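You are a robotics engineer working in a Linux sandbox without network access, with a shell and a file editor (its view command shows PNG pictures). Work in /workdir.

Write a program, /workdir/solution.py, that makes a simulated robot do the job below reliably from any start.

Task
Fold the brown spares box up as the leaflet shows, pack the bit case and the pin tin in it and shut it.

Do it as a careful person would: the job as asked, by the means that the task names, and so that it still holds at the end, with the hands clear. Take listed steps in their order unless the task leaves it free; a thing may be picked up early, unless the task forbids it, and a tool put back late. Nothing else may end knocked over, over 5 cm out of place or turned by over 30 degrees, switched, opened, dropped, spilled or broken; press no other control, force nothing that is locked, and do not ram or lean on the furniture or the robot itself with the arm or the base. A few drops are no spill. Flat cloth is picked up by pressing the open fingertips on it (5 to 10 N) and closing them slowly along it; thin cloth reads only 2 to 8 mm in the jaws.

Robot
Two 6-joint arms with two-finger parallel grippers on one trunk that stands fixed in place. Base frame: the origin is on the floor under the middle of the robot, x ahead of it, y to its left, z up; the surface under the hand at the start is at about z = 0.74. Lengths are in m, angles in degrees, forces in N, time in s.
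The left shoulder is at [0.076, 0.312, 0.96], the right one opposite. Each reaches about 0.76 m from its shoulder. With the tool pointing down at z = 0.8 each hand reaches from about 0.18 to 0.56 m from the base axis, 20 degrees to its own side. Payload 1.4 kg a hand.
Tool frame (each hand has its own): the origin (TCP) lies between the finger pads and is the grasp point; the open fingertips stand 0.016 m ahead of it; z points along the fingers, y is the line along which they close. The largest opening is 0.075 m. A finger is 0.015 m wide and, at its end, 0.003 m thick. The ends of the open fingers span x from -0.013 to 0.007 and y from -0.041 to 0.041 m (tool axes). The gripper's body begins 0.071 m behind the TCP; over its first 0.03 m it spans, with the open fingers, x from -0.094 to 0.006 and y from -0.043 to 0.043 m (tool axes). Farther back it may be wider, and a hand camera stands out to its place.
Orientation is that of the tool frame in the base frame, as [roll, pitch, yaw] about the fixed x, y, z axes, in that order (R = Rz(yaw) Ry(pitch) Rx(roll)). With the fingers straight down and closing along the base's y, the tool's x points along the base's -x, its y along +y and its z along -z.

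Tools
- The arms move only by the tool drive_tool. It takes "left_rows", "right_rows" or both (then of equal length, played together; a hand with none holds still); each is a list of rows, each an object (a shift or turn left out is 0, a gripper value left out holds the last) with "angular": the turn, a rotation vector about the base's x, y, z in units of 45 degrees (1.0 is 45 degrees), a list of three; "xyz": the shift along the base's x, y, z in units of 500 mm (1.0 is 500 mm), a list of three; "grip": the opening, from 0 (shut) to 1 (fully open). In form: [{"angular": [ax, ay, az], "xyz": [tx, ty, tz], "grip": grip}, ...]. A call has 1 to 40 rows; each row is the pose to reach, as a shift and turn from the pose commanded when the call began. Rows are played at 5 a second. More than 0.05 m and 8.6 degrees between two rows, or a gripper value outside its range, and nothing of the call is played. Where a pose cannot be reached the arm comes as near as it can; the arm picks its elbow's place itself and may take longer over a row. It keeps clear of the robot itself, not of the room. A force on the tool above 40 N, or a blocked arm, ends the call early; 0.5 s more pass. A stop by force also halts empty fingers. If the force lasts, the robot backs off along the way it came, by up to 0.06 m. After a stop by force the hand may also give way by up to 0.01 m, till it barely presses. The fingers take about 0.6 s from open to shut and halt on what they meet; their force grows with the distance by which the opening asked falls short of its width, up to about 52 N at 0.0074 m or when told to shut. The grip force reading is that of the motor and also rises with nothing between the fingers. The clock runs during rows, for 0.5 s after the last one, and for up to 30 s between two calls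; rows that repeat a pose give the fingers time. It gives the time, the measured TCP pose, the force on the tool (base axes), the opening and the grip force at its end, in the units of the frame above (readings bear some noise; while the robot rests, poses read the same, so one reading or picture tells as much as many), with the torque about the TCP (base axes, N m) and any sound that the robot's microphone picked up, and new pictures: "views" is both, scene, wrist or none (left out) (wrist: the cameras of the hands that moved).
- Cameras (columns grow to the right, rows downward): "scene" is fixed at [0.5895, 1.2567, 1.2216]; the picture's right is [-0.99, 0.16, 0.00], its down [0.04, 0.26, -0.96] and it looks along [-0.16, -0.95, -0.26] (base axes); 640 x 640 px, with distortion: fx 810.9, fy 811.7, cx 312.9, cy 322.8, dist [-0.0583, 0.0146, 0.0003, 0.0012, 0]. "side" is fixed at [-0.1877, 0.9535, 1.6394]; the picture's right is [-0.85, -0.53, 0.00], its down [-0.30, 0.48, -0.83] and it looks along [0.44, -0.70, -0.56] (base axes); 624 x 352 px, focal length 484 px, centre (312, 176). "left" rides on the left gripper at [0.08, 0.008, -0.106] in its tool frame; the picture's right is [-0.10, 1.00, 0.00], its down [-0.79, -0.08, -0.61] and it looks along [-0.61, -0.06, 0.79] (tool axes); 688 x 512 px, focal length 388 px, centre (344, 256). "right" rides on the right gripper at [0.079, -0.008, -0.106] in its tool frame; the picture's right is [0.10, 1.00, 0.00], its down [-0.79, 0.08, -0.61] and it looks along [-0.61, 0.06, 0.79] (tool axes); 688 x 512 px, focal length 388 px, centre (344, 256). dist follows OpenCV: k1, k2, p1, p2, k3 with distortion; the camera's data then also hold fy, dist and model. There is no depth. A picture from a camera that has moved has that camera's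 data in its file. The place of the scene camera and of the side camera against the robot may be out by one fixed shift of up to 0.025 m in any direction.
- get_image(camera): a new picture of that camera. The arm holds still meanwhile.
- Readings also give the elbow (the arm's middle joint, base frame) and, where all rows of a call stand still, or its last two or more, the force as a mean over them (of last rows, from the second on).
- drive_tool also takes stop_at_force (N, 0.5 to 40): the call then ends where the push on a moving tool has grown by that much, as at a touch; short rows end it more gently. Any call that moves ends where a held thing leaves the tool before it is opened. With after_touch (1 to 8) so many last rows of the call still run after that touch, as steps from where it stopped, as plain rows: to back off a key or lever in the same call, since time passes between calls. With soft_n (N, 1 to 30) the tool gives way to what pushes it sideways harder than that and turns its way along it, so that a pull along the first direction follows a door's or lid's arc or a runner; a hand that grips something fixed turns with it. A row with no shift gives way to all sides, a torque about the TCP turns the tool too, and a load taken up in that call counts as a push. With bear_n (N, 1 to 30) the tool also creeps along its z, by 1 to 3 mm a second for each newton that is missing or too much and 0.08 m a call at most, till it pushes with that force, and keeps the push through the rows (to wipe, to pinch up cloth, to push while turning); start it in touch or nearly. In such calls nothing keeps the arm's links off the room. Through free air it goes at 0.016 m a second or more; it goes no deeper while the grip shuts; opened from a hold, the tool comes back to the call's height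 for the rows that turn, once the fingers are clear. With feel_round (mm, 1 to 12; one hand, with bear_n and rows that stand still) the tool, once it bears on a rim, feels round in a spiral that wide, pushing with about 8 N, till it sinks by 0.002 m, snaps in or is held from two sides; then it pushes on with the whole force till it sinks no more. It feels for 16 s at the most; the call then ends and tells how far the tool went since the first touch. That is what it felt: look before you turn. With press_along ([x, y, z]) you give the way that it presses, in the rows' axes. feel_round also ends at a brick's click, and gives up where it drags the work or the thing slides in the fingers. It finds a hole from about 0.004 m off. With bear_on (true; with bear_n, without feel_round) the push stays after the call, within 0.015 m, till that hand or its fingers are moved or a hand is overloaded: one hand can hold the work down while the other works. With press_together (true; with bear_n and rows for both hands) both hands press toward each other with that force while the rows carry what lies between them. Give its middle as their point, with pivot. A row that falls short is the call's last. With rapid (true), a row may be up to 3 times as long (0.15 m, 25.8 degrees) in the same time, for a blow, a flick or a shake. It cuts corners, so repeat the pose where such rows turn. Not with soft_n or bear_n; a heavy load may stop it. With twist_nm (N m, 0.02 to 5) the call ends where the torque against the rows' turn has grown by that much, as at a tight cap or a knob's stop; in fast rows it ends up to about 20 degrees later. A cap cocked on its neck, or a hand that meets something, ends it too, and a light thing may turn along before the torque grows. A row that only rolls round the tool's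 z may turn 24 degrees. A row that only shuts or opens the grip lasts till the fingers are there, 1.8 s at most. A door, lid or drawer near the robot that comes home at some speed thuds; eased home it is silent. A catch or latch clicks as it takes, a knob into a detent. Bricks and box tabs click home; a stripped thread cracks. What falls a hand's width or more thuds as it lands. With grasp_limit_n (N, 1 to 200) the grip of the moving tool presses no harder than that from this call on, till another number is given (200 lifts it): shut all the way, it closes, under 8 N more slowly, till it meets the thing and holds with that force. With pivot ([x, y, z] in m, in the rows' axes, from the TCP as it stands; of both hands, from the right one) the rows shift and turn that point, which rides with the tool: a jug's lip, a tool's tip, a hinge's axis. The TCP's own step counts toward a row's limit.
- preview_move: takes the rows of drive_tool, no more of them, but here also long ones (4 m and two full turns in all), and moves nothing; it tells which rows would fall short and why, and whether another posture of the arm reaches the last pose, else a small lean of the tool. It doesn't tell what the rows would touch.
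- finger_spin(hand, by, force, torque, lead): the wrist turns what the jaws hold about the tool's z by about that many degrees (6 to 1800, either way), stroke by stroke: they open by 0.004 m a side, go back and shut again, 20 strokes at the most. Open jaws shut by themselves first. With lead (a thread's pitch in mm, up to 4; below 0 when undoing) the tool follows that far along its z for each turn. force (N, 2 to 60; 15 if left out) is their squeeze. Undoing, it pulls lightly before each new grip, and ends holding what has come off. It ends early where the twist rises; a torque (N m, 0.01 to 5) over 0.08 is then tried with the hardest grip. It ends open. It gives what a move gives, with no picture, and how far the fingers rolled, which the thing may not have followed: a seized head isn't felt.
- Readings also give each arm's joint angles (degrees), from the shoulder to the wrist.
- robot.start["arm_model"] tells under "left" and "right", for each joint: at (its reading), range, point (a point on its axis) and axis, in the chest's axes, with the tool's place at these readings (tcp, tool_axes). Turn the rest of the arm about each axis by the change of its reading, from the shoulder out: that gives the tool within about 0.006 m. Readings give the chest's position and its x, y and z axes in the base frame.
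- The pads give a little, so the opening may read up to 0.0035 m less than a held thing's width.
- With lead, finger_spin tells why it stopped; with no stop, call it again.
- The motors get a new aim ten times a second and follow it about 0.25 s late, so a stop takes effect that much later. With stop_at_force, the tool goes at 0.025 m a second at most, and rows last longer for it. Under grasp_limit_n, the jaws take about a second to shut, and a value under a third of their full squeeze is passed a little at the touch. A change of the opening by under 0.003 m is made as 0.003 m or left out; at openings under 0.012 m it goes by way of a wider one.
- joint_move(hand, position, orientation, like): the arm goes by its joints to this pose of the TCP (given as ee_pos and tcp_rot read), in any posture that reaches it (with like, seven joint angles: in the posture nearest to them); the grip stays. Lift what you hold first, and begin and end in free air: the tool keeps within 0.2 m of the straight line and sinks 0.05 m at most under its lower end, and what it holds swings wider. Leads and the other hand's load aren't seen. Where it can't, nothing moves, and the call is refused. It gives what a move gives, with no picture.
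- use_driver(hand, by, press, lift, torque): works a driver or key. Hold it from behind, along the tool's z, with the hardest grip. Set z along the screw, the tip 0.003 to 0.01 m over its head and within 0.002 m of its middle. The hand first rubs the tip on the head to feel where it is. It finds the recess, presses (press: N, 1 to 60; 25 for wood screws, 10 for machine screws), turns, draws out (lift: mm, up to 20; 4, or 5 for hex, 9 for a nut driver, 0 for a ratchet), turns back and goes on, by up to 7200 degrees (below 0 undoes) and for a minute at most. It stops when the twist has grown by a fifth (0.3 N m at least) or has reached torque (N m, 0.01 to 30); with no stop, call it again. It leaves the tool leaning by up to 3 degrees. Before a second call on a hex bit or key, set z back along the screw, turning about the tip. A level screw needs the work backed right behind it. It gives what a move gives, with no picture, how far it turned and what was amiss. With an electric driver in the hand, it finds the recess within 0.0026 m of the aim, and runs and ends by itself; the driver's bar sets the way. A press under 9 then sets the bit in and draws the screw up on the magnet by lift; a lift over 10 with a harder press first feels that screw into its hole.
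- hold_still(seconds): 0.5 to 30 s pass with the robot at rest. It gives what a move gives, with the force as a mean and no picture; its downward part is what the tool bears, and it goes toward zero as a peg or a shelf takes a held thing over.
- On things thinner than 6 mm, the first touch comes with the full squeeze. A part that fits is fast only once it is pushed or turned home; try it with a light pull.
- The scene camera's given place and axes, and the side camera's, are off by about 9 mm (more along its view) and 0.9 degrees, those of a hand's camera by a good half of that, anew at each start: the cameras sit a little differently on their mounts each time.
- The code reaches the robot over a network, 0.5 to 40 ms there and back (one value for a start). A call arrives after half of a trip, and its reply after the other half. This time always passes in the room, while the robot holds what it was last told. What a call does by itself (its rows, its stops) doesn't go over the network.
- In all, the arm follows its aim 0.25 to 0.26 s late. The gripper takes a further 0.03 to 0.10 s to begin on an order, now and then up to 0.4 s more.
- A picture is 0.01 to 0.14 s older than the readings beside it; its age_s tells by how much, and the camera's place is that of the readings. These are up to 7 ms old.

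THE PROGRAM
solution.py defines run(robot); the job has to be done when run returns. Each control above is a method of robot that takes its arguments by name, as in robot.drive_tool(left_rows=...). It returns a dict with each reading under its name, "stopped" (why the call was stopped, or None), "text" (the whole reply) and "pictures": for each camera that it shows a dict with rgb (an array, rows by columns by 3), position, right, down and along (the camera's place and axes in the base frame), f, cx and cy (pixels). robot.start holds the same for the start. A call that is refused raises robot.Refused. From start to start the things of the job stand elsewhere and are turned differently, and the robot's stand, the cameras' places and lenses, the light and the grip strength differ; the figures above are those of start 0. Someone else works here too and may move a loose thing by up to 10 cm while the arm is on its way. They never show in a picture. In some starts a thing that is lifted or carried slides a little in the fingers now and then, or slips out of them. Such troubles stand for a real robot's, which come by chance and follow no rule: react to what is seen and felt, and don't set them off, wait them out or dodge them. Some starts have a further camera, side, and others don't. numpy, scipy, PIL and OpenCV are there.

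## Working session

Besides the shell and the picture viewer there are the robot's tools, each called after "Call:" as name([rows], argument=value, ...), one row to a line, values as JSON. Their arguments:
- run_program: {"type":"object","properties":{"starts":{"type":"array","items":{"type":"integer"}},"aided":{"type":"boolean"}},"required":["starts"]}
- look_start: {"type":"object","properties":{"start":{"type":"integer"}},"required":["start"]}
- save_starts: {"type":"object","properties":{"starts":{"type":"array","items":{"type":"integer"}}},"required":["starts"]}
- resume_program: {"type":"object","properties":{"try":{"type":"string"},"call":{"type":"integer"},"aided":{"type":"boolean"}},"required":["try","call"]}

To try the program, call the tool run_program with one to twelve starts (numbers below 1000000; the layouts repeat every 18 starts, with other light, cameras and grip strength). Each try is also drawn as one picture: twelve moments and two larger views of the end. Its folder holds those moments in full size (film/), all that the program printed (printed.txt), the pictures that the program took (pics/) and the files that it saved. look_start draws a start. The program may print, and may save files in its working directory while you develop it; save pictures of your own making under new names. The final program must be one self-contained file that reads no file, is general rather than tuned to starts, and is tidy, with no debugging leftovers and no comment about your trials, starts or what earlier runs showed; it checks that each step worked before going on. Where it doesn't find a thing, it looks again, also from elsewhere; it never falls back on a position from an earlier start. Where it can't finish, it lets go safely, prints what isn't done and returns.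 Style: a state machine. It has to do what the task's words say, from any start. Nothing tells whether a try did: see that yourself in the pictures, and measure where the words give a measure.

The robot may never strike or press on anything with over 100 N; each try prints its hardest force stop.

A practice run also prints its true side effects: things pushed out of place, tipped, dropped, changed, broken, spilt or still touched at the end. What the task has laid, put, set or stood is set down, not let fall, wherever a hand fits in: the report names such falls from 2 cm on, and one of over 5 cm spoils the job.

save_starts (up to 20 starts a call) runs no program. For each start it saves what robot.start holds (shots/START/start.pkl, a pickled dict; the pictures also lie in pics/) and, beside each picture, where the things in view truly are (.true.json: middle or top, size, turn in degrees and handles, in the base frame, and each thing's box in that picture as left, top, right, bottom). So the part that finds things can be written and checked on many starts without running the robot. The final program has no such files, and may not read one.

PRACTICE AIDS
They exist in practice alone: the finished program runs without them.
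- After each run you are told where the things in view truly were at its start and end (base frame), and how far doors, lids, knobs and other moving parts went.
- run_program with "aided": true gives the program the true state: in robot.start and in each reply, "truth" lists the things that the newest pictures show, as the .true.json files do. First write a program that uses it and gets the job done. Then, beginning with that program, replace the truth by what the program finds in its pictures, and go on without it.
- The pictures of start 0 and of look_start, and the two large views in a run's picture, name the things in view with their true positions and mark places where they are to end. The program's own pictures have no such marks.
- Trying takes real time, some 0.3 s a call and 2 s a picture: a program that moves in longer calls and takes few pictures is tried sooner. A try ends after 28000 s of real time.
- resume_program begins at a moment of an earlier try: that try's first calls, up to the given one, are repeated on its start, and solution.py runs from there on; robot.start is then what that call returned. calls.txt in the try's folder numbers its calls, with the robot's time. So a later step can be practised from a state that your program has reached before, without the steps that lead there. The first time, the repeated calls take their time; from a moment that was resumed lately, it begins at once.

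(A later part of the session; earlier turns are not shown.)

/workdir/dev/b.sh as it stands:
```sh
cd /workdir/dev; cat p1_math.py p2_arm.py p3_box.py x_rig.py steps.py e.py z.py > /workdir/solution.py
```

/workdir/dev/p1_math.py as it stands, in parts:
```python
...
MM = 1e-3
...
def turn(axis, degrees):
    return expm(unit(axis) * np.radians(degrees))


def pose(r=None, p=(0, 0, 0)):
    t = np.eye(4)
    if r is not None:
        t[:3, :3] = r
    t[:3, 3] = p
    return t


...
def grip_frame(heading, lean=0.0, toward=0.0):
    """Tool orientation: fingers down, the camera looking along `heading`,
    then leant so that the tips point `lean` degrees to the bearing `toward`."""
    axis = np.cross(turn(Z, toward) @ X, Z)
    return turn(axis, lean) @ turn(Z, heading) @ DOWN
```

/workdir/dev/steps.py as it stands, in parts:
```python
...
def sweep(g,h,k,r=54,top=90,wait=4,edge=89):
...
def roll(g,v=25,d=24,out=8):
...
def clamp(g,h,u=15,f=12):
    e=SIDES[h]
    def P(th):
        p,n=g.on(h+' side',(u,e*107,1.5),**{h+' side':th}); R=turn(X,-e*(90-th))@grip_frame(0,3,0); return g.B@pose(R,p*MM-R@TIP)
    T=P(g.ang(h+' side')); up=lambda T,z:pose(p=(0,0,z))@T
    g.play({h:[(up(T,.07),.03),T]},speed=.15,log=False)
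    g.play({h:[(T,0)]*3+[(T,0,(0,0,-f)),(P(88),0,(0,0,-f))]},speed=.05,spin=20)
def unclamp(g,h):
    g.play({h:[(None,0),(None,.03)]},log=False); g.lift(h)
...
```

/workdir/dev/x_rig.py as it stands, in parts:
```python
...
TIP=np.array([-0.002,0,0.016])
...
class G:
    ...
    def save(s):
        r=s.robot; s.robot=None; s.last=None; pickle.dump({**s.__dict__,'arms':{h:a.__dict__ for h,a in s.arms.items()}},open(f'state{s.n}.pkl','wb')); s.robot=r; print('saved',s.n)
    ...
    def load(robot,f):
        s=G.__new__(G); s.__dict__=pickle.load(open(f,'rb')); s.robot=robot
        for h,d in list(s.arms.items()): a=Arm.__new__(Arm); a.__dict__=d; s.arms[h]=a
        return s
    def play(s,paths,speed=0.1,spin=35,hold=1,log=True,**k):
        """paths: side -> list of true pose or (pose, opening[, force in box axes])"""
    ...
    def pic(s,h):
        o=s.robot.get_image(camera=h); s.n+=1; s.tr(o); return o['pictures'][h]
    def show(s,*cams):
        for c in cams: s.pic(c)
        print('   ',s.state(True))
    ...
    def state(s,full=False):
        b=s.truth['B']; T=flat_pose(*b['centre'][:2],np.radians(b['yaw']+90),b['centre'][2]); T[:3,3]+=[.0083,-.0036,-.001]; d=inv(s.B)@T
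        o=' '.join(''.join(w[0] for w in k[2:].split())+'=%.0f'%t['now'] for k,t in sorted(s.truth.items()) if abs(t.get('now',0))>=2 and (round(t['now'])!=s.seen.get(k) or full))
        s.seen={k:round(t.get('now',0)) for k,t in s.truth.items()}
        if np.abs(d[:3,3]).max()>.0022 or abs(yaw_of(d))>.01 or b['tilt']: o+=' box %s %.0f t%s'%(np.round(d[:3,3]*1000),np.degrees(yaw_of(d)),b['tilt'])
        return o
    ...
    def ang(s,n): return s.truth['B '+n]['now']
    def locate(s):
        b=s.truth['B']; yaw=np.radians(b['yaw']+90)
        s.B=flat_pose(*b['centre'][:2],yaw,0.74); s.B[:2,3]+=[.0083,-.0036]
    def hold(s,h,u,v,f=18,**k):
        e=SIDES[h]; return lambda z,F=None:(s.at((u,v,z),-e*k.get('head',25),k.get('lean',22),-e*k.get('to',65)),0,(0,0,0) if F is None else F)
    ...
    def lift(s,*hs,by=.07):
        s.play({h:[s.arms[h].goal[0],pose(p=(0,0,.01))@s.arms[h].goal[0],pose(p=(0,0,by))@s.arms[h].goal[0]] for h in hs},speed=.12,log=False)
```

```bash
cd /workdir; cat dev/x_rig.py dev/steps.py dev/e.py dev/z.py
```

```text
import pickle, os, sys
np.set_printoptions(linewidth=200,suppress=True,precision=1)
sys.path.insert(0,'/workdir/dev')
TIP=np.array([-0.002,0,0.016])
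class Halt(Exception): pass
class G:
    def __init__(s,robot):
        s.robot=robot; s.arms={h:Arm(robot.start,h) for h in SIDES}; s.last=robot.start; s.n=0; s.truth={}; s.tr(robot.start)
    def tr(s,o):
        for t in o.get('truth') or []: s.truth[t['name'].replace('brown spares box','B')]=t
    def take(s,o):
        s.last=o; s.n+=1; s.tr(o)
        for a in s.arms.values(): a.take(o)
    def save(s):
        r=s.robot; s.robot=None; s.last=None; pickle.dump({**s.__dict__,'arms':{h:a.__dict__ for h,a in s.arms.items()}},open(f'state{s.n}.pkl','wb')); s.robot=r; print('saved',s.n)
    @staticmethod
    def load(robot,f):
        s=G.__new__(G); s.__dict__=pickle.load(open(f,'rb')); s.robot=robot
        for h,d in list(s.arms.items()): a=Arm.__new__(Arm); a.__dict__=d; s.arms[h]=a
        return s
    def play(s,paths,speed=0.1,spin=35,hold=1,log=True,**k):
        """paths: side -> list of true pose or (pose, opening[, force in box axes])"""
        n=max(len(p) for p in paths.values()); seq={h:[] for h in paths}
        cur={h:(getattr(s.arms[h],'goal',None) or (s.arms[h].aim,s.arms[h].grip,np.zeros(3))) for h in paths}
        for i in range(n):
            nxt={}
            for h,p in paths.items():
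                w=p[min(i,len(p)-1)]; w=w if isinstance(w,tuple) else (w,None)
                nxt[h]=(cur[h][0] if w[0] is None else w[0],cur[h][1] if w[1] is None else w[1],s.B[:3,:3]@w[2] if len(w)>2 else np.zeros(3))
            m=1
            for h in paths:
                d,a=gap(cur[h][0],nxt[h][0]); m=max(m,int(np.ceil(max(d/speed*5,a/spin*5,abs(cur[h][1]-nxt[h][1])/0.025,np.linalg.norm(cur[h][2]-nxt[h][2])/2.5)-1e-6)))
            for h in paths: seq[h]+=[(blend(cur[h][0],nxt[h][0],(j+1)/m),*[cur[h][e]+(nxt[h][e]-cur[h][e])*(j+1)/m for e in(1,2)]) for j in range(m)]
            cur=nxt
        for h in paths:
            a=s.arms[h]; q=a.q; out=[]; mm=99; a.goal=cur[h]
            for T,g,F in seq[h]:
                c,q,m=a.to_read(T,q); a.lead=np.clip(getattr(a,'lead',0)+2*(q-getattr(a,'lastq',q)),-.004,.004); a.lastq=q; out.append((a.loaded(q+a.lead,F,TIP+s.off.get(h,0)),g)); mm=min(mm,m)
            if mm<1: print('  !! margin',h,round(mm,1),np.degrees(q))
            seq[h]=out+[out[-1]]*hold
        N=len(next(iter(seq.values())))
        for i in range(0,N,40):
            rows={}
            for h in paths:
                c0=s.arms[h].command
                rows[h+'_rows']=[dict(xyz=list((c[:3,3]-c0[:3,3])/0.5),angular=list(np.degrees(logm(c[:3,:3]@c0[:3,:3].T))/45),grip=float(np.clip(g/MAX_OPENING,0,1))) for c,g in seq[h][i:i+40]]
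            o=s.robot.drive_tool(**rows,**k); s.take(o)
            for h in paths:
                a=s.arms[h]; a.command,a.grip=seq[h][i:i+40][-1]
                if o['stopped'] or 'out of reach' in o['text']: a.command=a.read; a.goal=None; a.grip=a.opening; a.lead=a.lead*0
            extra=[l for l in o['text'].split('\n') if not l.startswith(('t:','left_','right_','chest','head p','left joints allow','right joints allow','stops so far','stopped in'))]
            if extra or o['stopped']: print('  >>',o['stopped'],extra)
            if 'held thing' in (o['stopped'] or ''): break
            if o['stopped'] or 'out of reach' in o['text']: s.show(*paths); raise Halt()
        if log:
            for h in paths:
                a=s.arms[h]; print(f'#{s.n}',h[0],'tips',*[apply(inv(s.B)@a.tool,TIP+[0,e*a.opening/2,0])*1000 for e in((-1,1) if a.opening>.006 else (0,))],'F',np.round(s.B[:3,:3].T@a.force).astype(int),'w',round(a.opening*1000,1),'gf',round(o[h+'_gripper_force']),*(['dq',np.round((a.ik(a.read,a.q)[0]-a.ik(a.command,a.q)[0])*1e3).astype(int),'lead',np.round(a.lead*1e3).astype(int)] if s.dq else []),s.state())
        return o
    def pic(s,h):
        o=s.robot.get_image(camera=h); s.n+=1; s.tr(o); return o['pictures'][h]
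    def show(s,*cams):
        for c in cams: s.pic(c)
        print('   ',s.state(True))
    off={}
    dq=False
    seen={}
    def state(s,full=False):
        b=s.truth['B']; T=flat_pose(*b['centre'][:2],np.radians(b['yaw']+90),b['centre'][2]); T[:3,3]+=[.0083,-.0036,-.001]; d=inv(s.B)@T
        o=' '.join(''.join(w[0] for w in k[2:].split())+'=%.0f'%t['now'] for k,t in sorted(s.truth.items()) if abs(t.get('now',0))>=2 and (round(t['now'])!=s.seen.get(k) or full))
        s.seen={k:round(t.get('now',0)) for k,t in s.truth.items()}
        if np.abs(d[:3,3]).max()>.0022 or abs(yaw_of(d))>.01 or b['tilt']: o+=' box %s %.0f t%s'%(np.round(d[:3,3]*1000),np.degrees(yaw_of(d)),b['tilt'])
        return o
    def at(s,tip,heading,lean=0,toward=0,off=(0,0,0)):
        R=grip_frame(heading,lean,toward); return s.B@pose(R,np.array(tip)*MM-R@(TIP+np.array(off)*MM))
    def jm(s,h,T):
        a=s.arms[h]; c=a.to_read(T)[0]
        o=s.robot.joint_move(hand=h,position=list(c[:3,3]),orientation=list(Rotation.from_matrix(c[:3,:3]).as_euler('xyz',degrees=True))); s.take(o); a.command=c
    def park(s,h): return pose(grip_frame(0,15),[0.22,SIDES[h]*0.40,0.98])
    def calibrate(s):
        import flat
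        b=s.truth['B']; B=flat_pose(*b['centre'][:2],np.radians(b['yaw']+90),0.743); s.B=B.copy(); s.B[2,3]=0.74
        P,N,I=flat.samples(sp=2); obs=[]; rng=np.random.default_rng(0)
        s.play({h:[s.park(h)] for h in SIDES},speed=0.2,log=False)
        for h,a in s.arms.items():
            V=[]
            for roll in (-100,-70,-35,0,35,70,100,0):
                for _ in range(500):
                    tgt=apply(B,[rng.uniform(-.03,.08),0,0]); head=np.degrees(np.arctan2(tgt[1]-a.sign*.3,tgt[0]-.06))
                    R=turn(Z,head)@turn(Y,-rng.uniform(0,30))@turn(X,rng.uniform(-25,25))@turn(Z,roll*a.sign)@DOWN
                    cam=tgt-R@[-.38,0,.92]*rng.uniform(.2,.3); p=cam-R@[.08,0,-.106]
                    if p[2]>0.8 and cam[2]>0.86 and p[1]*a.sign>-.08 and p[0]>.24 and a.ik(pose(R,p))[1]>3: V.append(pose(R,p)); break
            for T in V:
                s.play({h:[T]},speed=0.2,hold=2,log=False); p=s.pic(h)
                r=flat.fit(p,inv(camera_pose(p))@B,P,N,ret=True)
                if r is None or (abs(r[4])<1).mean()<0.85: print('bad view'); continue
                obs.append((h,a.ik(camera_pose(p)@inv(a.mount),a.q)[0],r[0]))
            s.play({h:[s.park(h)]},speed=0.2,log=False)
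        def res(x):
            out=[]; Bx=B@flat_pose(*x[:3],0)
            for h,q,M in obs:
                a=s.arms[h]; y=x[3:].reshape(2,12)[int(h=='right')]
                E=M@inv(Bx)@a.fk(q+y[6:])@a.mount@twist(y[:6]); w=logm(E[:3,:3])
                out+=[(E[:3,3]+np.cross(w,[0,0,.15]))/5e-4,w/np.radians(.15)]
            return np.r_[np.concatenate(out),x[:3]/[.01,.01,.03],x[3:]/np.tile([.004]*3+[.007]*3+[.01]*3+[.035]*3,2)]
        r=least_squares(res,np.zeros(27),x_scale=.01,max_nfev=8); x=r.x
        print('cal rms',r.fun[:6*len(obs)].std().round(2),x[:3]*1000)
        for a,y in zip(s.arms.values(),x[3:].reshape(2,12)): a.mount_error,a.offsets=y[:6],y[6:]; print(y[:3]*1000,np.degrees(y[3:]))
        s.B=s.B@flat_pose(*x[:3],0)
    def ang(s,n): return s.truth['B '+n]['now']
    def locate(s):
        b=s.truth['B']; yaw=np.radians(b['yaw']+90)
        s.B=flat_pose(*b['centre'][:2],yaw,0.74); s.B[:2,3]+=[.0083,-.0036]
    def hold(s,h,u,v,f=18,**k):
        e=SIDES[h]; return lambda z,F=None:(s.at((u,v,z),-e*k.get('head',25),k.get('lean',22),-e*k.get('to',65)),0,(0,0,0) if F is None else F)
    def side(s,h,u,v,z,lean=35,to=80,head=0):
        e=SIDES[h]; return s.at((u,e*v,z),head*e,lean,-e*to)
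    def wait(s,t): s.take(s.robot.hold_still(seconds=t)); print('  wait',t,s.state())
    NAMES={'front':'front wall','top':'wall top','inner':'inner wall','back':'back wall','flap':'lid flap','left wing':'left lid wing','right wing':'right lid wing'}
    def angles(s): return {n:s.truth.get('B '+s.NAMES.get(n,n),{}).get('now',0) for n in CREASES}
    def on(s,name,p,**a):
        A=s.angles(); A.update({k.replace('_',' '):v for k,v in a.items()}); T=panel_pose(name,A); return apply(T,np.array(p)*MM)/MM,T[:3,2]
    def lift(s,*hs,by=.07):
        s.play({h:[s.arms[h].goal[0],pose(p=(0,0,.01))@s.arms[h].goal[0],pose(p=(0,0,by))@s.arms[h].goal[0]] for h in hs},speed=.12,log=False)
OTHER={'left':'right','right':'left'}
def move_item(g,h,name,to,yaw_to=0):
    t=g.truth[name]; c=np.array(t['centre'][:2])+[.0083,-.0036]; yaw=(t['yaw']+90)%180-90
    def T(p,yaw,z): R=grip_frame(yaw,8,yaw); return pose(R,np.r_[p,.74+z]-R@TIP)
    g.play({h:[(T(c,yaw,.08),.07),T(c,yaw,.004)]},speed=.2,spin=40,log=False)
    g.play({h:[(None,.03)]},grasp_limit_n=25,hold=4)
    g.play({h:[T(c,yaw,.05),T(to,yaw_to,.05),T(to,yaw_to,.004)]},speed=.15,hold=2)
    g.play({h:[(None,.07),T(to,yaw_to,.09)]},grasp_limit_n=200,log=False)
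def drag(g,goal,f=6):
    def P(h,B,z): 
        e=SIDES[h]; R=grip_frame(-e*15,15,-e*50); return pose(R,apply(B,[0,e*.112,z])-R@TIP)
    g.play({h:[(P(h,g.B,.07),0),P(h,g.B,.015)] for h in SIDES},speed=.2,log=False)
    g.play({h:[P(h,g.B,.003),(P(h,g.B,.003),0,(0,0,-f))] for h in SIDES},speed=.05)
    d=[apply(goal,[0,e*.112,0])-apply(g.B,[0,e*.112,0]) for e in (1,-1)]
    g.play({h:[(P(h,goal,.003),0,g.B[:3,:3].T@(unit(x)*f*.5)+[0,0,-f])] for h,x in zip(SIDES,d)},speed=.05)
    g.play({h:[P(h,goal,.003),P(h,goal,.06)] for h in SIDES},speed=.1,log=False)
def pinch_lift(g,h,top=24,press=22,grip=15):
    e=SIDES[h]; vi=66; F=(0,0,-press)
    def P(vi,z,th,w):
        R=turn(X,e*th)@grip_frame(0,max(0,th-10)*.6-1,0); off=np.array([.003,-e*w/2*MM,0]); g.off={h:off}
        return g.B@pose(R,np.array([0,e*vi,z])*MM-R@(TIP+off))
    g.play({h:[(P(vi-2,70,-2,75),.075),P(vi-2,15,-4,75)]},speed=.15,log=False)
    g.play({h:[P(vi-2,4,-4,75),(P(vi-2,3,-4,75),.075,F)]},speed=.05)
    g.play({h:[(P(vi,3,-4,68),.05,F)]*2+[(P(vi,3,th,68),.05,F) for th in np.arange(-4,-.9,.5)]},speed=.05,grasp_limit_n=grip,hold=0)
    w0=g.arms[h].opening*1000; d0=w0-43.5; path=[]
    for a in np.arange(4,60,4):
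        d=np.array([d0+43.5*np.cos(np.radians(a)),43.5*np.sin(np.radians(a))-1.5]); w=np.hypot(*d); th=np.degrees(np.arctan2(d[1],d[0]))
        if th>top: break
        path.append((P(vi,3,th,w),.05,F)); last=th
    g.play({h:path},speed=.08,spin=25,hold=3)
    g.play({h:[(P(vi,3,last,75),.075,F),P(vi,3,last,75),P(vi,10,last,75),P(vi,50,10,75)]},speed=.1,grasp_limit_n=200); g.off={}
def fold_side(g,h,wait=4):
    o=OTHER[h]; e=SIDES[h]; H=g.hold(o,0,e*5); L=lambda v,z:g.side(h,0,v,z)
    g.play({h:[(g.side(h,0,130,70,15),0),L(152,25)],o:[H(80),H(20)]},speed=.2,log=False)
    g.play({o:[H(3),H(3,(0,0,-18))],h:[L(145,12),L(138,2.5)]},speed=.06)
    def arc(a,r=30,f=5):
        a=np.radians(a); return (L(91.5+r*np.cos(a)+3*np.sin(a),1.5+r*np.sin(a)-3*np.cos(a)),0,(0,-e*f*np.sin(a),f*np.cos(a)))
    g.play({h:[L(131,3),arc(12,38,1)]+[arc(a,max(30,40-a/5),min(5,a/8)) for a in range(20,136,8)]+[arc(138)]},speed=.05,hold=5*wait)
    g.play({h:[arc(a,f=0) for a in range(135,55,-15)]+[L(120,60)]},speed=.1)

def fold_ear(g,h,end,wait=3):
    e=SIDES[h]; k={'front':-1,'back':1}[end]; name=f'{h} {end} ear'
    def P(a,f=0,dz=0,r=36):
        p,n=g.on(name,(k*(58.2+r),e*108,-7),**{name:a})
        if k>0: return (g.at(p+[0,0,dz],e*45,12,-e*45),0,n*f)
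        t=np.clip(a/135,0,1); return (g.at(p+[0,0,dz],-e*(110+15*t),30-18*t,-e*(105-60*t)),0,n*f)
    a0=-35 if k<0 else -25
    g.play({h:[P(a0,dz=60),P(a0)]},speed=.15,log=False)
    g.play({h:[P(a,3*(a>0)) for a in list(range(a0,136,12))+[138]]},speed=.07,hold=5*wait)
    g.play({h:[P(a) for a in range(135,44,-15)]+[P(45,dz=60)]},speed=.12)
def press(g,h,u,v,f=18,**k):
    H=g.hold(h,u,v,**k); g.play({h:[H(80),H(15)]},speed=.2,log=False); g.play({h:[H(3),H(3,(0,0,-f))]},speed=.06,log=False)
def sweep(g,h,k,r=54,top=90,wait=4,edge=89):
    e=SIDES[h]; o=OTHER[h]; v=edge-13
    off=np.array([0,e*.0375,0]); g.off={h:off}
    def arc(a,v=v,f=1,r0=r):
        r=r0+max(0,a-30)*.2
        t=np.radians(a); F=f*.0046*(min(a,15)+.35*max(0,a-15))/r*1000; rho=-k*a/3.5
        c=np.array((k*(61.5+r*np.cos(t)),e*v,1.5+r*np.sin(t))); p=c+turn(Y,rho)@[k*10*np.sin(t*.7),0,-8]; p[2]=max(p[2],5)
        R=turn(Y,rho)@turn(X,-e*60)@grip_frame(0,-14 if k<0 else 0)
        return (g.B@pose(R,p*MM-R@(TIP+off)),.075,(-k*F*np.sin(t),-e*f*a/30,F*np.cos(t)))
    a=arc(0,edge+25,0)[0]
    th=g.ang(o+' side'); p,n=g.on(o+' side',(0,-e*107,1.5))
    R=turn(X,e*(90-th))@grip_frame(0,5,0); T=g.B@pose(R,p*MM-R@TIP)
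    up=lambda T,z:pose(p=(0,0,z))@T
    g.play({h:[(up(a,.07),.075),up(a,.01)],o:[(up(T,.06),.03),T]},speed=.15,log=False)
    M=g.B@about(np.array([253 if k<0 else -62,0,0])*MM,Y,5 if k<0 else -10)@about(p*MM,X,e*18)@inv(g.B)
    g.play({o:[(T,0)]*3+[M@T],h:[a]},speed=.05,spin=15,grasp_limit_n=200)
    g.play({h:[arc(0,f=0)]},speed=.06); g.pic(h)
    g.play({o:[up(T,.005)]},speed=.04,spin=15)
    g.play({o:[(None,.03),up(T,.06)]},speed=.08); g.pic(h)
    press(g,o,5,-e*50,24,lean=28)
    g.play({h:[arc(a) for a in np.linspace(15,60,6)]},speed=.06)
    g.play({h:[arc(a) for a in np.linspace(65,top,5)]},speed=.06,hold=5*wait); g.pic(h)
    g.play({h:[arc(a,f=0) for a in range(81,53,-9)]+[arc(54,140,0)]},speed=.1); g.lift(h); g.off={}
def roll(g,v=25,d=24,out=8):
    def P(th,phi,lean,F,w=None,gap=0):
        p,n=g.on('inner',(-111.3-d,v,-gap-3*max(0,np.cos(np.radians(phi)))),front=th,top=phi/2,inner=phi/2)
        l=np.radians(lean)
        if w is None: w=(p[0]+63.5)/np.cos(l)
        R=turn(Y,-lean)@grip_frame(-90,out,-90); g.off={'left':np.array([.003,0,0])}
        return (g.B@pose(R,p*MM-R@(TIP+[.003,w/2*MM,0])),w*MM,(F[0],0,F[1]))
    th=g.ang('front wall'); a=P(th-4,0,19,(0,0),0,12)
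    g.play({'left':[(pose(p=(-.01,0,.06))@a[0],0),a]},speed=.12)
    g.play({'left':[P(t,0,24,((t-th)/(88-th)*2.4,0),0) for t in np.linspace(th,88,6)]},speed=.06)
    g.play({'left':[P(88,f,24,(2.8,-f/14),min(50,f*2)) for f in range(10,51,10)]},speed=.06)
    g.play({'left':[P(88,f,22,(3,-f/12),50) for f in range(60,91,10)]},speed=.06)
    def Q(z,w,lean,fz,fu=0):
        R=turn(Y,-lean)@grip_frame(-90,out,-90)
        return (g.B@pose(R,np.array([-64,v,z])*MM-R@(TIP+[.003,-w/2*MM,0])),w*MM,(fu,0,-fz))
    g.play({'left':[Q(28,40,15,8,2),Q(24,36,8,6,1),Q(20,33,3,4)]},speed=.04)
    g.play({'left':[Q(17,26,0,2),Q(15,18,0,1),Q(15,8,0,1)]},speed=.01)
    g.play({'left':[(Q(15,8,0,0)[0],0,(0,0,-15))]},hold=5); g.pic('left')
    g.play({'left':[(None,0),(None,.03)]}); g.lift('left',by=.05); g.off={}
    T=g.at((-58,v,47),-90,5,-90)
    g.play({'left':[(pose(p=(0,0,.015))@T,0),T,(T,0,(0,0,-22))]},speed=.05,hold=5); g.lift('left'); g.pic('left')
def clamp(g,h,u=15,f=12):
    e=SIDES[h]
    def P(th):
        p,n=g.on(h+' side',(u,e*107,1.5),**{h+' side':th}); R=turn(X,-e*(90-th))@grip_frame(0,3,0); return g.B@pose(R,p*MM-R@TIP)
    T=P(g.ang(h+' side')); up=lambda T,z:pose(p=(0,0,z))@T
    g.play({h:[(up(T,.07),.03),T]},speed=.15,log=False)
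    g.play({h:[(T,0)]*3+[(T,0,(0,0,-f)),(P(88),0,(0,0,-f))]},speed=.05,spin=20)
def unclamp(g,h):
    g.play({h:[(None,0),(None,.03)]},log=False); g.lift(h)
def slide(g,h,goal):
    T=g.arms[h].goal[0]; g.play({h:[T,goal@inv(g.B)@T]},speed=.06,spin=15,hold=2)
def run(robot):
    g=G.load(robot,'/workdir/runs/026_start1/state121.pkl'); g.pic('right'); g.locate()
    sweep(g,'left',-1); g.lift('right'); g.pic('left'); g.locate()
    if g.ang('front wall')<35: return
    clamp(g,'right'); g.locate()
    roll(g); g.locate(); g.play({'left':[g.park('left')]},speed=.2,log=False)
    slide(g,'right',flat_pose(.305,.07,np.radians(-8),.74)); unclamp(g,'right'); g.show('scene','right'); g.locate(); print(g.B[:2,3]*1000,np.degrees(yaw_of(g.B))); g.save()

_run=run
def run(robot):
    try: _run(robot)
    except Halt: print('HALT')
```

```bash
cd /workdir; ls runs | tail -8; ls runs/044_start1 runs/044_start1/pics | head -60; cat runs/044_start1/printed.txt; cat shots/1/pics/000_scene.true.json | python3 -m json.tool | head -150
```

```text
037_start1
038_start1
039_start1
040_start1
041_start1
042_start1
043_start1
044_start1
runs/044_start1:
calls.txt
film
film.png
pics
printed.txt
solution.py

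runs/044_start1/pics:
160_scene.json
160_scene.png
161_right.json
161_right.png
165_left.json
165_left.png
168_left.json
168_left.png
174_left.json
174_left.png
178_left.json
178_left.png
190_left.json
190_left.png
194_left.json
194_left.png
#124 r tips [  2.  -97.1  35.8] F [ 1  1 -1] w 2.1 gf 54 rs=60 box [-1.  2. 21.] 1 t5
#124 l tips [-114.6   76.9   69.5] [-114.5  114.2    4.5] F [-1 -1  1] w 74.9 gf 0  box [-1.  2. 21.] 1 t5
#125 l tips [-116.3   39.    69.5] [-116.4   76.4    4.6] F [-1  0  0] w 74.9 gf 0  box [-1.  2. 21.] 1 t5
#127 r tips [ -1.3 -94.6  21.9] F [-1 -1  0] w 2.1 gf 54 rs=80 box [-2. -1. 10.] 0 t2
#128 r tips [  -1.8 -110.1   72.1] [ -1.8 -80.6  78.1] F [ 0  0 -1] w 30.1 gf 0 rs=78 box [-2. -2.  9.] 0 t2
#132 l tips [-89.   42.2  96.5] [-107.1   82.3   35.9] F [-3  3 -5] w 74.9 gf 0 fw=30 rfe=89 box [ 1. -1. 11.] -1 t6
#133 l tips [-52.3  44.3 105.8] [-77.8  84.9  48.3] F [-4  3 -5] w 74.9 gf 0 fw=81 lfe=88 ls=80 box [ 5. -1.  4.] -3 t2
#135 l tips [-86.4 103.1 105.5] [-103.7  140.6   43. ] F [0 0 0] w 74.9 gf 0 fw=44 lfe=84 ls=78 box [ 5. -1.  0.] -3 t0
#140 r tips [ 13.6 -94.   15. ] F [-4 -1 11] w 2.1 gf 54 rs=88
#141 l tips [-129.6   23.1   36.6] F [0 0 1] w 0.0 gf 42 
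#142 l tips [-65.1  21.2  76.3] F [-3  1 -1] w 0.0 gf 41 fw=86 iw=2 lfe=88 ls=77 rs=90 wt=3 box [0. 0. 3.] -0 t2
#143 l tips [-90.3  25.1  50.1] [-44.7  25.2  70.6] F [-4  1  4] w 50.0 gf 0 fw=91 iw=12 lfe=94 rfe=106 rs=88 wt=18 box [3. 1. 0.] -1 t0
#144 l tips [-77.   24.4  35. ] [-30.9  24.6  54.5] F [-2  0  7] w 50.0 gf 0 fw=92 iw=21 lfe=100 ls=81 rfe=112 wt=53 box [3. 1. 0.] -1 t0
#145 l tips [-59.8  23.9  21.8] [-27.   24.   24.1] F [0 1 4] w 32.9 gf 0 fw=91 iw=52 lfe=94 ls=88 rfe=93 wt=81 box [3. 1. 0.] -1 t0
  >> stopped in row 6 (left hand): the held thing left the tool; the commanded pose is now the measured one ['left hand out of reach, approached as far as the arm can: row 5 (row 5: the arm would meet the other arm; short by 0.004 m and 1.0 degrees)']
#146 l tips [-59.7  24.1  22. ] [-39.1  24.   22.5] F [-1 -1 -1] w 20.6 gf 5 fw=89 iw=67 lfe=90 ls=89 rfe=90 rs=89 wt=87 box [3. 2. 1.] -1 t0
#147 l tips [-60.2  24.6  20.9] [-51.4  24.5  21.1] F [ 1  1 20] w 8.8 gf 54 fw=90 iw=110 ls=88 rs=88 wt=70 box [4. 2. 1.] -1 t0
#149 l tips [-69.8  20.6  19.6] [-39.7  20.4  20.3] F [1 1 3] w 30.1 gf 1 fw=88 iw=87 lfe=89 rfe=89 wt=68 box [3. 1. 1.] -0 t0
  >> None ['left hand out of reach, approached as far as the arm can: row 2 (row 2: the arm would meet the other arm; short by 0.004 m and 2.0 degrees)']
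    fw=52 iw=59 lbe=85 lfe=84 ls=78 rbe=82 rfe=89 rs=88 wt=46
HALT
{
    "time_s": 0.0,
    "things": [
        {
            "name": "brown spares box",
            "centre": [
                0.407,
                -0.049,
                0.741
            ],
            "size": [
                0.183,
                0.123,
                0.003
            ],
            "yaw": -94.0,
            "tilt": 0,
            "foot_top_z": [
                0.74,
                0.743
            ],
            "box": [
                252,
                286,
                335,
                340
            ]
        },
        {
            "name": "bit case",
            "centre": [
                0.448,
                -0.266,
                0.749
            ],
            "size": [
                0.074,
                0.046,
                0.018
            ],
            "yaw": -175.0,
            "tilt": 0,
            "foot_top_z": [
                0.74,
                0.758
            ],
            "box": [
                362,
                268,
                390,
                299
            ]
        },
        {
            "name": "brown spares box inside",
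            "top": [
                0.409,
                -0.049,
                0.743
            ],
            "size": [
                0.156,
                0.086
            ],
            "yaw": -94.0
        },
        {
            "name": "pin tin",
            "centre": [
                0.47,
                0.129,
                0.749
            ],
            "size": [
                0.062,
                0.042,
                0.018
            ],
            "yaw": 23.0,
            "tilt": 0,
            "foot_top_z": [
                0.74,
                0.758
            ],
            "box": [
                202,
                287,
                228,
                315
            ]
        },
        {
            "name": "brown spares box right front ear",
            "centre": [
                0.315,
                -0.157,
                0.741
            ],
            "handles": [
                [
                    0.294,
                    -0.151,
                    0.741
                ]
            ],
            "moves": "turns",
            "axis": [
                0.06,
                1.0,
                0.0
            ],
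            "pivot": [
                0.342,
                -0.159,
                0.741
            ],
            "now": -0.0,
            "shut_open": [
                90.0,
                0.0
            ],
            "box": [
                335,
                329,
                354,
                353
            ]
        },
        {
            "name": "brown spares box right side",
            "centre": [
                0.4,
                -0.162,
                0.741
            ],
            "moves": "turns",
            "axis": [
                -1.0,
                0.06,
                0.0
            ],
            "pivot": [
                0.401,
                -0.141,
                0.741
            ],
            "now": 0.0,
            "shut_open": [
                90.0,
                0.0
```

View /workdir/start0/pics/000_scene.png

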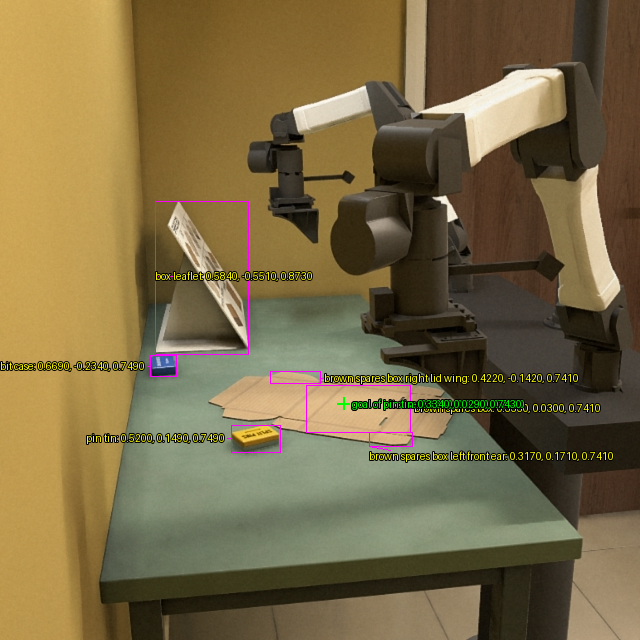

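```bash
cd /workdir; cat dev/mont.py; python3 dev/mont.py - 'pics/*left.png' -3: 2 1; python3 - <<'E'
import json
d=json.load(open('/workdir/shots/1/pics/000_scene.true.json'))
for t in d['things']:
    if 'moves' in t: print(t['name'],t['shut_open'],t.get('handles'),t['pivot'],t['centre'])
E
```

```text
import sys,glob,cv2,numpy as np
# usage: mont.py run pattern first last cols scale [x0 y0 x1 y1]
run=sorted(glob.glob(f'/workdir/runs/{sys.argv[1]}*'))[-1] if sys.argv[1]!='-' else sorted(glob.glob('/workdir/runs/*'))[-1]
fs=sorted(glob.glob(f'{run}/{sys.argv[2]}'))
fs=eval(f'fs[{sys.argv[3]}]') if ':' in sys.argv[3] else [fs[int(i)] for i in sys.argv[3].split(',')]
cols=int(sys.argv[4]); sc=float(sys.argv[5]); ims=[]
for f in fs:
    im=cv2.imread(f)
    if len(sys.argv)>6: x0,y0,x1,y1=map(int,sys.argv[6:10]); im=im[y0:y1,x0:x1]
    im=cv2.resize(im,None,fx=sc,fy=sc,interpolation=cv2.INTER_CUBIC if sc>1 else cv2.INTER_AREA)
    cv2.putText(im,f.split('/')[-1][:-4],(3,14),0,0.5,(0,0,255),1); ims.append(im)
h=max(i.shape[0] for i in ims); w=max(i.shape[1] for i in ims); W=np.zeros((h*((len(ims)+cols-1)//cols),w*cols,3),'u1')
for i,im in enumerate(ims): W[i//cols*h:i//cols*h+im.shape[0],i%cols*w:i%cols*w+im.shape[1]]=im
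cv2.imwrite('/tmp/v.png',W)
brown spares box right front ear [90.0, 0.0] [[0.294, -0.151, 0.741]] [0.342, -0.159, 0.741] [0.315, -0.157, 0.741]
brown spares box right side [90.0, 0.0] None [0.401, -0.141, 0.741] [0.4, -0.162, 0.741]
brown spares box right back ear [90.0, 0.0] [[0.501, -0.164, 0.741]] [0.458, -0.167, 0.741] [0.482, -0.167, 0.741]
brown spares box front wall [90.0, 0.0] None [0.346, -0.045, 0.741] [0.324, -0.044, 0.741]
brown spares box wall top [90.0, 0.0] None [0.303, -0.043, 0.741] [0.299, -0.042, 0.741]
brown spares box inner wall [90.0, 0.0] [[0.262, -0.04, 0.741]] [0.296, -0.042, 0.741] [0.275, -0.041, 0.741]
brown spares box back wall [90.0, 0.0] None [0.469, -0.053, 0.741] [0.49, -0.055, 0.741]
brown spares box right lid wing [90.0, 0.0] [[0.573, -0.174, 0.741]] [0.563, -0.146, 0.741] [0.564, -0.162, 0.741]
brown spares box left front ear [90.0, 0.0] [[0.308, 0.061, 0.741]] [0.356, 0.068, 0.741] [0.329, 0.069, 0.741]
brown spares box lid [90.0, 0.0] None [0.511, -0.056, 0.741] [0.568, -0.06, 0.741]
brown spares box left side [90.0, 0.0] None [0.413, 0.042, 0.741] [0.414, 0.064, 0.741]
```

View /tmp/v.png

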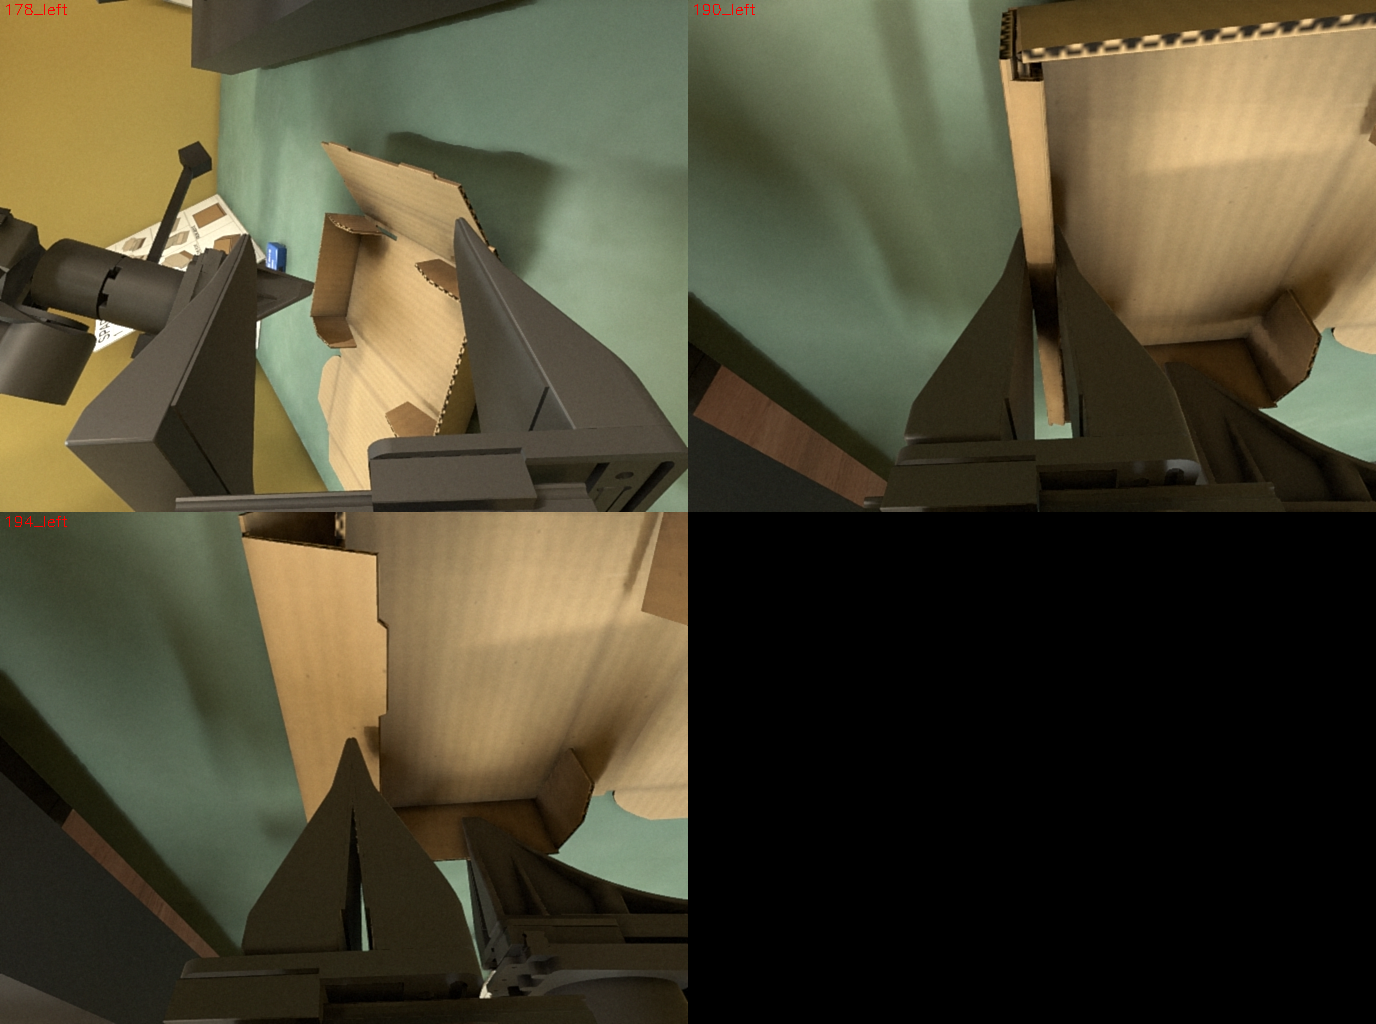

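```bash
cd /workdir; python3 - <<'E'
s=open('dev/steps.py').read()
i=s.index("    g.play({'left':[Q(17,26,0,2)"); j=s.index("def clamp")
s=s[:i]+"    return Q\n"+s[j:]
s=s.replace("def roll(g,v=25,d=24,out=8)","def roll(g,v=35,d=24,out=14)")
open('dev/steps.py','w').write(s)
s=open('dev/x_rig.py').read()
s=s.replace("'=%.0f'%t['now']","('=%.1f' if s.fine else '=%.0f')%t['now']").replace("    dq=False\n","    dq=False\n    fine=False\n")
open('dev/x_rig.py','w').write(s)
E
cat > dev/e.py <<'E'
def run(robot):
    g=G.load(robot,'/workdir/runs/026_start1/state121.pkl'); g.pic('right'); g.locate()
    sweep(g,'left',-1); g.lift('right'); g.pic('left'); g.locate()
    if g.ang('front wall')<35: return
    clamp(g,'right'); g.locate()
    Q=roll(g); g.save(); g.fine=True
    for z,w in ((17,26),(15,22),(14,18),(13,15),(12,12)):
        g.play({'left':[Q(z,w,0,3)]},speed=.01,hold=3); print(g.state(True))
    for f in (5,8,12,20):
        g.play({'left':[(Q(10,10,0,4)[0],0,(0,0,-f))]},speed=.01,hold=8,grasp_limit_n=f); print(g.state(True))
    g.pic('left')
    g.play({'left':[(None,0),(None,.03)]}); g.lift('left',by=.05); g.show('left')
E
sh dev/b.sh
```

```text
(no output)
```

Call:
resume_program(try="026_start1", call=121, aided=true)

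```text
start 1: the program ran to its end; ended at 374 s after 37 calls; force stops 0; side effects: spares inner is still touched; spares right side is still touched; picture: runs/045_start1/film.png
truly, at the start (base frame, m): brown spares box middle [0.407, -0.049, 0.741], turned -94.0 degrees; bit case middle [0.448, -0.266, 0.749], turned -175.0 degrees; brown spares box inside top [0.409, -0.049, 0.743], turned -94.0 degrees; pin tin middle [0.47, 0.129, 0.749], turned 23.0 degrees; brown spares box right front ear middle [0.315, -0.157, 0.741], turned to -0.0 degrees (shut 90.0, open 0.0); brown spares box right side middle [0.4, -0.162, 0.741], turned to 0.0 degrees (shut 90.0, open 0.0); brown spares box right back ear middle [0.482, -0.167, 0.741], turned to 0.0 degrees (shut 90.0, open 0.0); brown spares box front wall middle [0.324, -0.044, 0.741], turned to -0.0 degrees (shut 90.0, open 0.0); brown spares box wall top middle [0.299, -0.042, 0.741], turned to -0.0 degrees (shut 90.0, open 0.0); brown spares box inner wall middle [0.275, -0.041, 0.741], turned to 0.0 degrees (shut 90.0, open 0.0); brown spares box back wall middle [0.49, -0.055, 0.741], turned to -0.0 degrees (shut 90.0, open 0.0); brown spares box right lid wing middle [0.564, -0.162, 0.741], turned to 0.0 degrees (shut 90.0, open 0.0); brown spares box left front ear middle [0.329, 0.069, 0.741], turned to -0.0 degrees (shut 90.0, open 0.0); brown spares box lid middle [0.568, -0.06, 0.741], turned to -0.0 degrees (shut 90.0, open 0.0); brown spares box left side middle [0.414, 0.064, 0.741], turned to 0.0 degrees (shut 90.0, open 0.0); box leaflet middle [0.533, -0.546, 0.873], turned -94.0 degrees
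truly, at the end (base frame, m): brown spares box middle [0.375, 0.048, 0.742], turned -94.0 degrees; bit case middle [0.448, -0.266, 0.749], turned -175.0 degrees; brown spares box inside top [0.377, 0.048, 0.743], turned -94.0 degrees; pin tin middle [0.29, 0.331, 0.749], turned 0.0 degrees; brown spares box right side middle [0.369, -0.044, 0.763], turned to 87.8 degrees (shut 90.0, open 0.0); brown spares box inner wall middle [0.311, 0.052, 0.79], turned to 64.4 degrees (shut 90.0, open 0.0); brown spares box wall top middle [0.29, 0.053, 0.781], turned to 43.6 degrees (shut 90.0, open 0.0); brown spares box right back ear middle [0.432, -0.024, 0.764], turned to 82.2 degrees (shut 90.0, open 0.0); brown spares box left front ear middle [0.318, 0.12, 0.768], turned to 82.9 degrees (shut 90.0, open 0.0); brown spares box front wall middle [0.301, 0.053, 0.76], turned to 55.9 degrees (shut 90.0, open 0.0); brown spares box right front ear middle [0.313, -0.014, 0.764], turned to 89.3 degrees (shut 90.0, open 0.0); brown spares box left side middle [0.381, 0.143, 0.763], turned to 79.7 degrees (shut 90.0, open 0.0); brown spares box back wall middle [0.458, 0.043, 0.741], turned to 0.2 degrees (shut 90.0, open 0.0); brown spares box left back ear middle [0.44, 0.116, 0.767], turned to 84.6 degrees (shut 90.0, open 0.0); brown spares box right lid wing middle [0.532, -0.065, 0.742], turned to 0.8 degrees (shut 90.0, open 0.0); brown spares box lid middle [0.536, 0.038, 0.742], turned to -0.0 degrees (shut 90.0, open 0.0)
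truly, parts that move: brown spares box right front ear turns from 90 (shut) to 0 (open) degrees: -0 at the start, -0 to 112.3 on the way, 89.3 at the end; brown spares box right side turns from 90 (shut) to 0 (open) degrees: 0 at the start, 0 to 89.6 on the way, 87.8 at the end; brown spares box right back ear turns from 90 (shut) to 0 (open) degrees: 0 at the start, 0 to 82.2 on the way, 82.2 at the end; brown spares box front wall turns from 90 (shut) to 0 (open) degrees: -0 at the start, -0 to 91.6 on the way, 55.9 at the end; brown spares box wall top turns from 90 (shut) to 0 (open) degrees: -0 at the start, -0.2 to 80.6 on the way, 43.6 at the end; brown spares box inner wall turns from 90 (shut) to 0 (open) degrees: 0 at the start, 0 to 109.1 on the way, 64.4 at the end; brown spares box back wall turns from 90 (shut) to 0 (open) degrees: -0 at the start, -0.3 to 2.1 on the way, 0.2 at the end; brown spares box right lid wing turns from 90 (shut) to 0 (open) degrees: 0 at the start, 0 to 0.8 on the way, 0.8 at the end
3.7] F [-3  0  6] w 50.0 gf 0 fw=92 iw=20 lfe=100 ls=82 rfe=112 wt=55 box [2. 1. 0.] -1 t0
#145 l tips [-60.1  33.7  23.6] [-27.2  33.9  26. ] F [-1  1  5] w 32.9 gf 1 fw=91 iw=62 lfe=94 ls=87 rfe=93 wt=71 box [2. 1. 0.] -1 t0
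saved 145
#146 l tips [-60.5  33.6  21.3] [-35.7  33.6  21.6] F [-1  0  5] w 24.8 gf 2 fw=89.0 iw=69.2 lfe=90.9 ls=88.1 rfe=90.9 wt=79.7 box [2. 1. 0.] -1 t0
fw=89.0 iw=69.2 lbe=84.6 lfe=90.9 ls=88.1 rbe=82.2 rfe=90.9 rs=88.0 wt=79.7 box [2. 1. 0.] -1 t0
#147 l tips [-61.4  32.2  19.7] [-40.4  32.2  19.8] F [0 1 6] w 21.0 gf 2 fw=89.5 iw=76.6 wt=80.6 box [2. 1. 0.] -1 t0
fw=89.5 iw=76.6 lbe=84.6 lfe=91.2 ls=88.3 rbe=82.2 rfe=91.1 rs=88.1 wt=80.6 box [2. 1. 0.] -1 t0
  >> stopped in row 3 (left hand): the held thing left the tool; the commanded pose is now the measured one []
#148 l tips [-60.8  32.8  18.7] [-43.7  32.6  19. ] F [ 0  0 -1] w 17.1 gf 3 fw=88.6 iw=89.1 lfe=89.7 rfe=89.5 wt=76.3 box [3. 1. 1.] -1 t0
fw=88.6 iw=89.1 lbe=84.6 lfe=89.7 ls=88.0 rbe=82.2 rfe=89.5 rs=88.0 wt=76.3 box [3. 1. 1.] -1 t0
#149 l tips [-60.9  32.1  18. ] [-46.6  31.9  18.2] F [0 1 9] w 14.3 gf 7 iw=94.7 wt=75.4 box [3. 1. 1.] -1 t0
fw=88.8 iw=94.7 lbe=84.6 lfe=89.6 ls=88.1 rbe=82.2 rfe=89.6 rs=88.0 wt=75.4 box [3. 1. 1.] -1 t0
#150 l tips [-60.9  32.1  18. ] [-48.   32.   18.2] F [1 1 9] w 12.9 gf 8 iw=99.8 wt=72.6 box [3. 1. 1.] -1 t0
fw=89.2 iw=99.8 lbe=84.6 lfe=89.8 ls=88.0 rbe=82.2 rfe=89.8 rs=88.0 wt=72.6 box [3. 1. 1.] -1 t0
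#151 l tips [-60.9  32.3  17.6] [-48.3  32.2  17.9] F [ 0  1 11] w 12.6 gf 8  box [3. 1. 1.] -1 t0
fw=89.2 iw=99.8 lbe=84.6 lfe=89.8 ls=88.0 rbe=82.2 rfe=89.8 rs=87.9 wt=72.6 box [3. 1. 1.] -1 t0
#152 l tips [-61.3  32.3  17. ] [-48.4  32.2  17.3] F [-1  1 13] w 12.9 gf 9  box [3. 1. 1.] -1 t0
fw=89.2 iw=99.8 lbe=84.6 lfe=89.8 ls=88.0 rbe=82.2 rfe=89.8 rs=87.9 wt=72.6 box [3. 1. 1.] -1 t0
#153 l tips [-61.5  32.5  15.8] [-48.6  32.4  16.1] F [ 0  1 16] w 12.9 gf 9  box [3. 1. 0.] -1 t0
fw=89.2 iw=99.8 lbe=84.6 lfe=89.8 ls=88.0 rbe=82.2 rfe=89.8 rs=87.9 wt=72.6 box [3. 1. 0.] -1 t0
#154 l tips [-61.3  33.2  14.4] [-52.2  33.2  14.6] F [ 0  1 23] w 9.1 gf 22 fw=89.9 iw=109.1 wt=71.0 box [3. 1. 1.] -1 t0
fw=89.9 iw=109.1 lbe=84.6 lfe=89.8 ls=88.2 rbe=82.2 rfe=89.9 rs=88.0 wt=71.0 box [3. 1. 1.] -1 t0
#156 l tips [-68.8  30.2  15.3] [-38.4  30.2  16. ] F [1 1 1] w 30.4 gf 0 fw=87.8 iw=92.2 lfe=89.3 wt=64.9 box [2. 1. 1.] -1 t0
    fw=55.9 iw=64.4 lbe=84.6 lfe=82.9 ls=79.7 rbe=82.2 rfe=89.3 rs=87.8 wt=43.6 box [1. 1. 1.] -1 t0
```

```bash
cd /workdir; cat > dev/e.py <<'E'
def run(robot):
    g=G.load(robot,'/workdir/runs/045_start1/state145.pkl'); g.pic('left'); g.fine=True; print(g.state(True)); v=35; out=14
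    def Q(z,w,lean,fz,fu=0):
        R=turn(Y,-lean)@grip_frame(-90,out,-90)
        return (g.B@pose(R,np.array([-64,v,z])*MM-R@(TIP+[.003,-w/2*MM,0])),w*MM,(fu,0,-fz))
    g.play({'left':[Q(17,26,0,3),Q(15,22,0,3)]},speed=.01,hold=3)
    g.play({'left':[(Q(12,12,0,4)[0],0,(0,0,-6))]},speed=.01,hold=8,grasp_limit_n=7); print(g.state(True))
    unclamp(g,'right'); print(g.state(True))
    H=g.hold('right',-55.5,-55,lean=30,to=85,head=10)
    g.play({'right':[H(90),H(55)]},speed=.1); g.play({'right':[H(48),H(47,(0,0,-12))]},speed=.05); g.pic('right'); print(g.state(True))
    for f in (10,13,16,20,30):
        g.play({'left':[(Q(12,10,0,4)[0],0,(0,0,-6))]},speed=.01,hold=6,grasp_limit_n=f); print(g.state(True))
    g.play({'right':[H(47,(0,0,-25))]},speed=.05,hold=4); g.pic('right'); print(g.state(True))
    for f in (12,7,4,2):
        g.play({'left':[(Q(12,10,0,4)[0],0,(0,0,-3))]},speed=.01,hold=6,grasp_limit_n=f); print(g.state(True))
    g.play({'left':[(None,.014)]},hold=4);  print(g.state(True))
    g.play({'left':[(None,.03)]}); g.lift('left',by=.05); g.show('left'); g.lift('right'); g.show('left')
E
sh dev/b.sh; sed -n 150,200p runs/045_start1/calls.txt | cut -c1-100 | head -5; grep -n "" runs/045_start1/calls.txt | sed -n 140,150p | cut -c1-120
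```

```text
150 358.9 s drive_tool
151 361.4 s drive_tool
152 364.0 s drive_tool
153 366.5 s drive_tool
154 369.4 s drive_tool
140:140 339.1 s drive_tool
141:141 344.0 s drive_tool
142:142 346.1 s drive_tool
143:143 347.9 s drive_tool
144:144 349.4 s drive_tool
145:145 351.1 s drive_tool
146:146 352.8 s drive_tool
147:147 354.3 s drive_tool
148:148 355.7 s drive_tool
149:149 357.6 s drive_tool
150:150 358.9 s drive_tool
```

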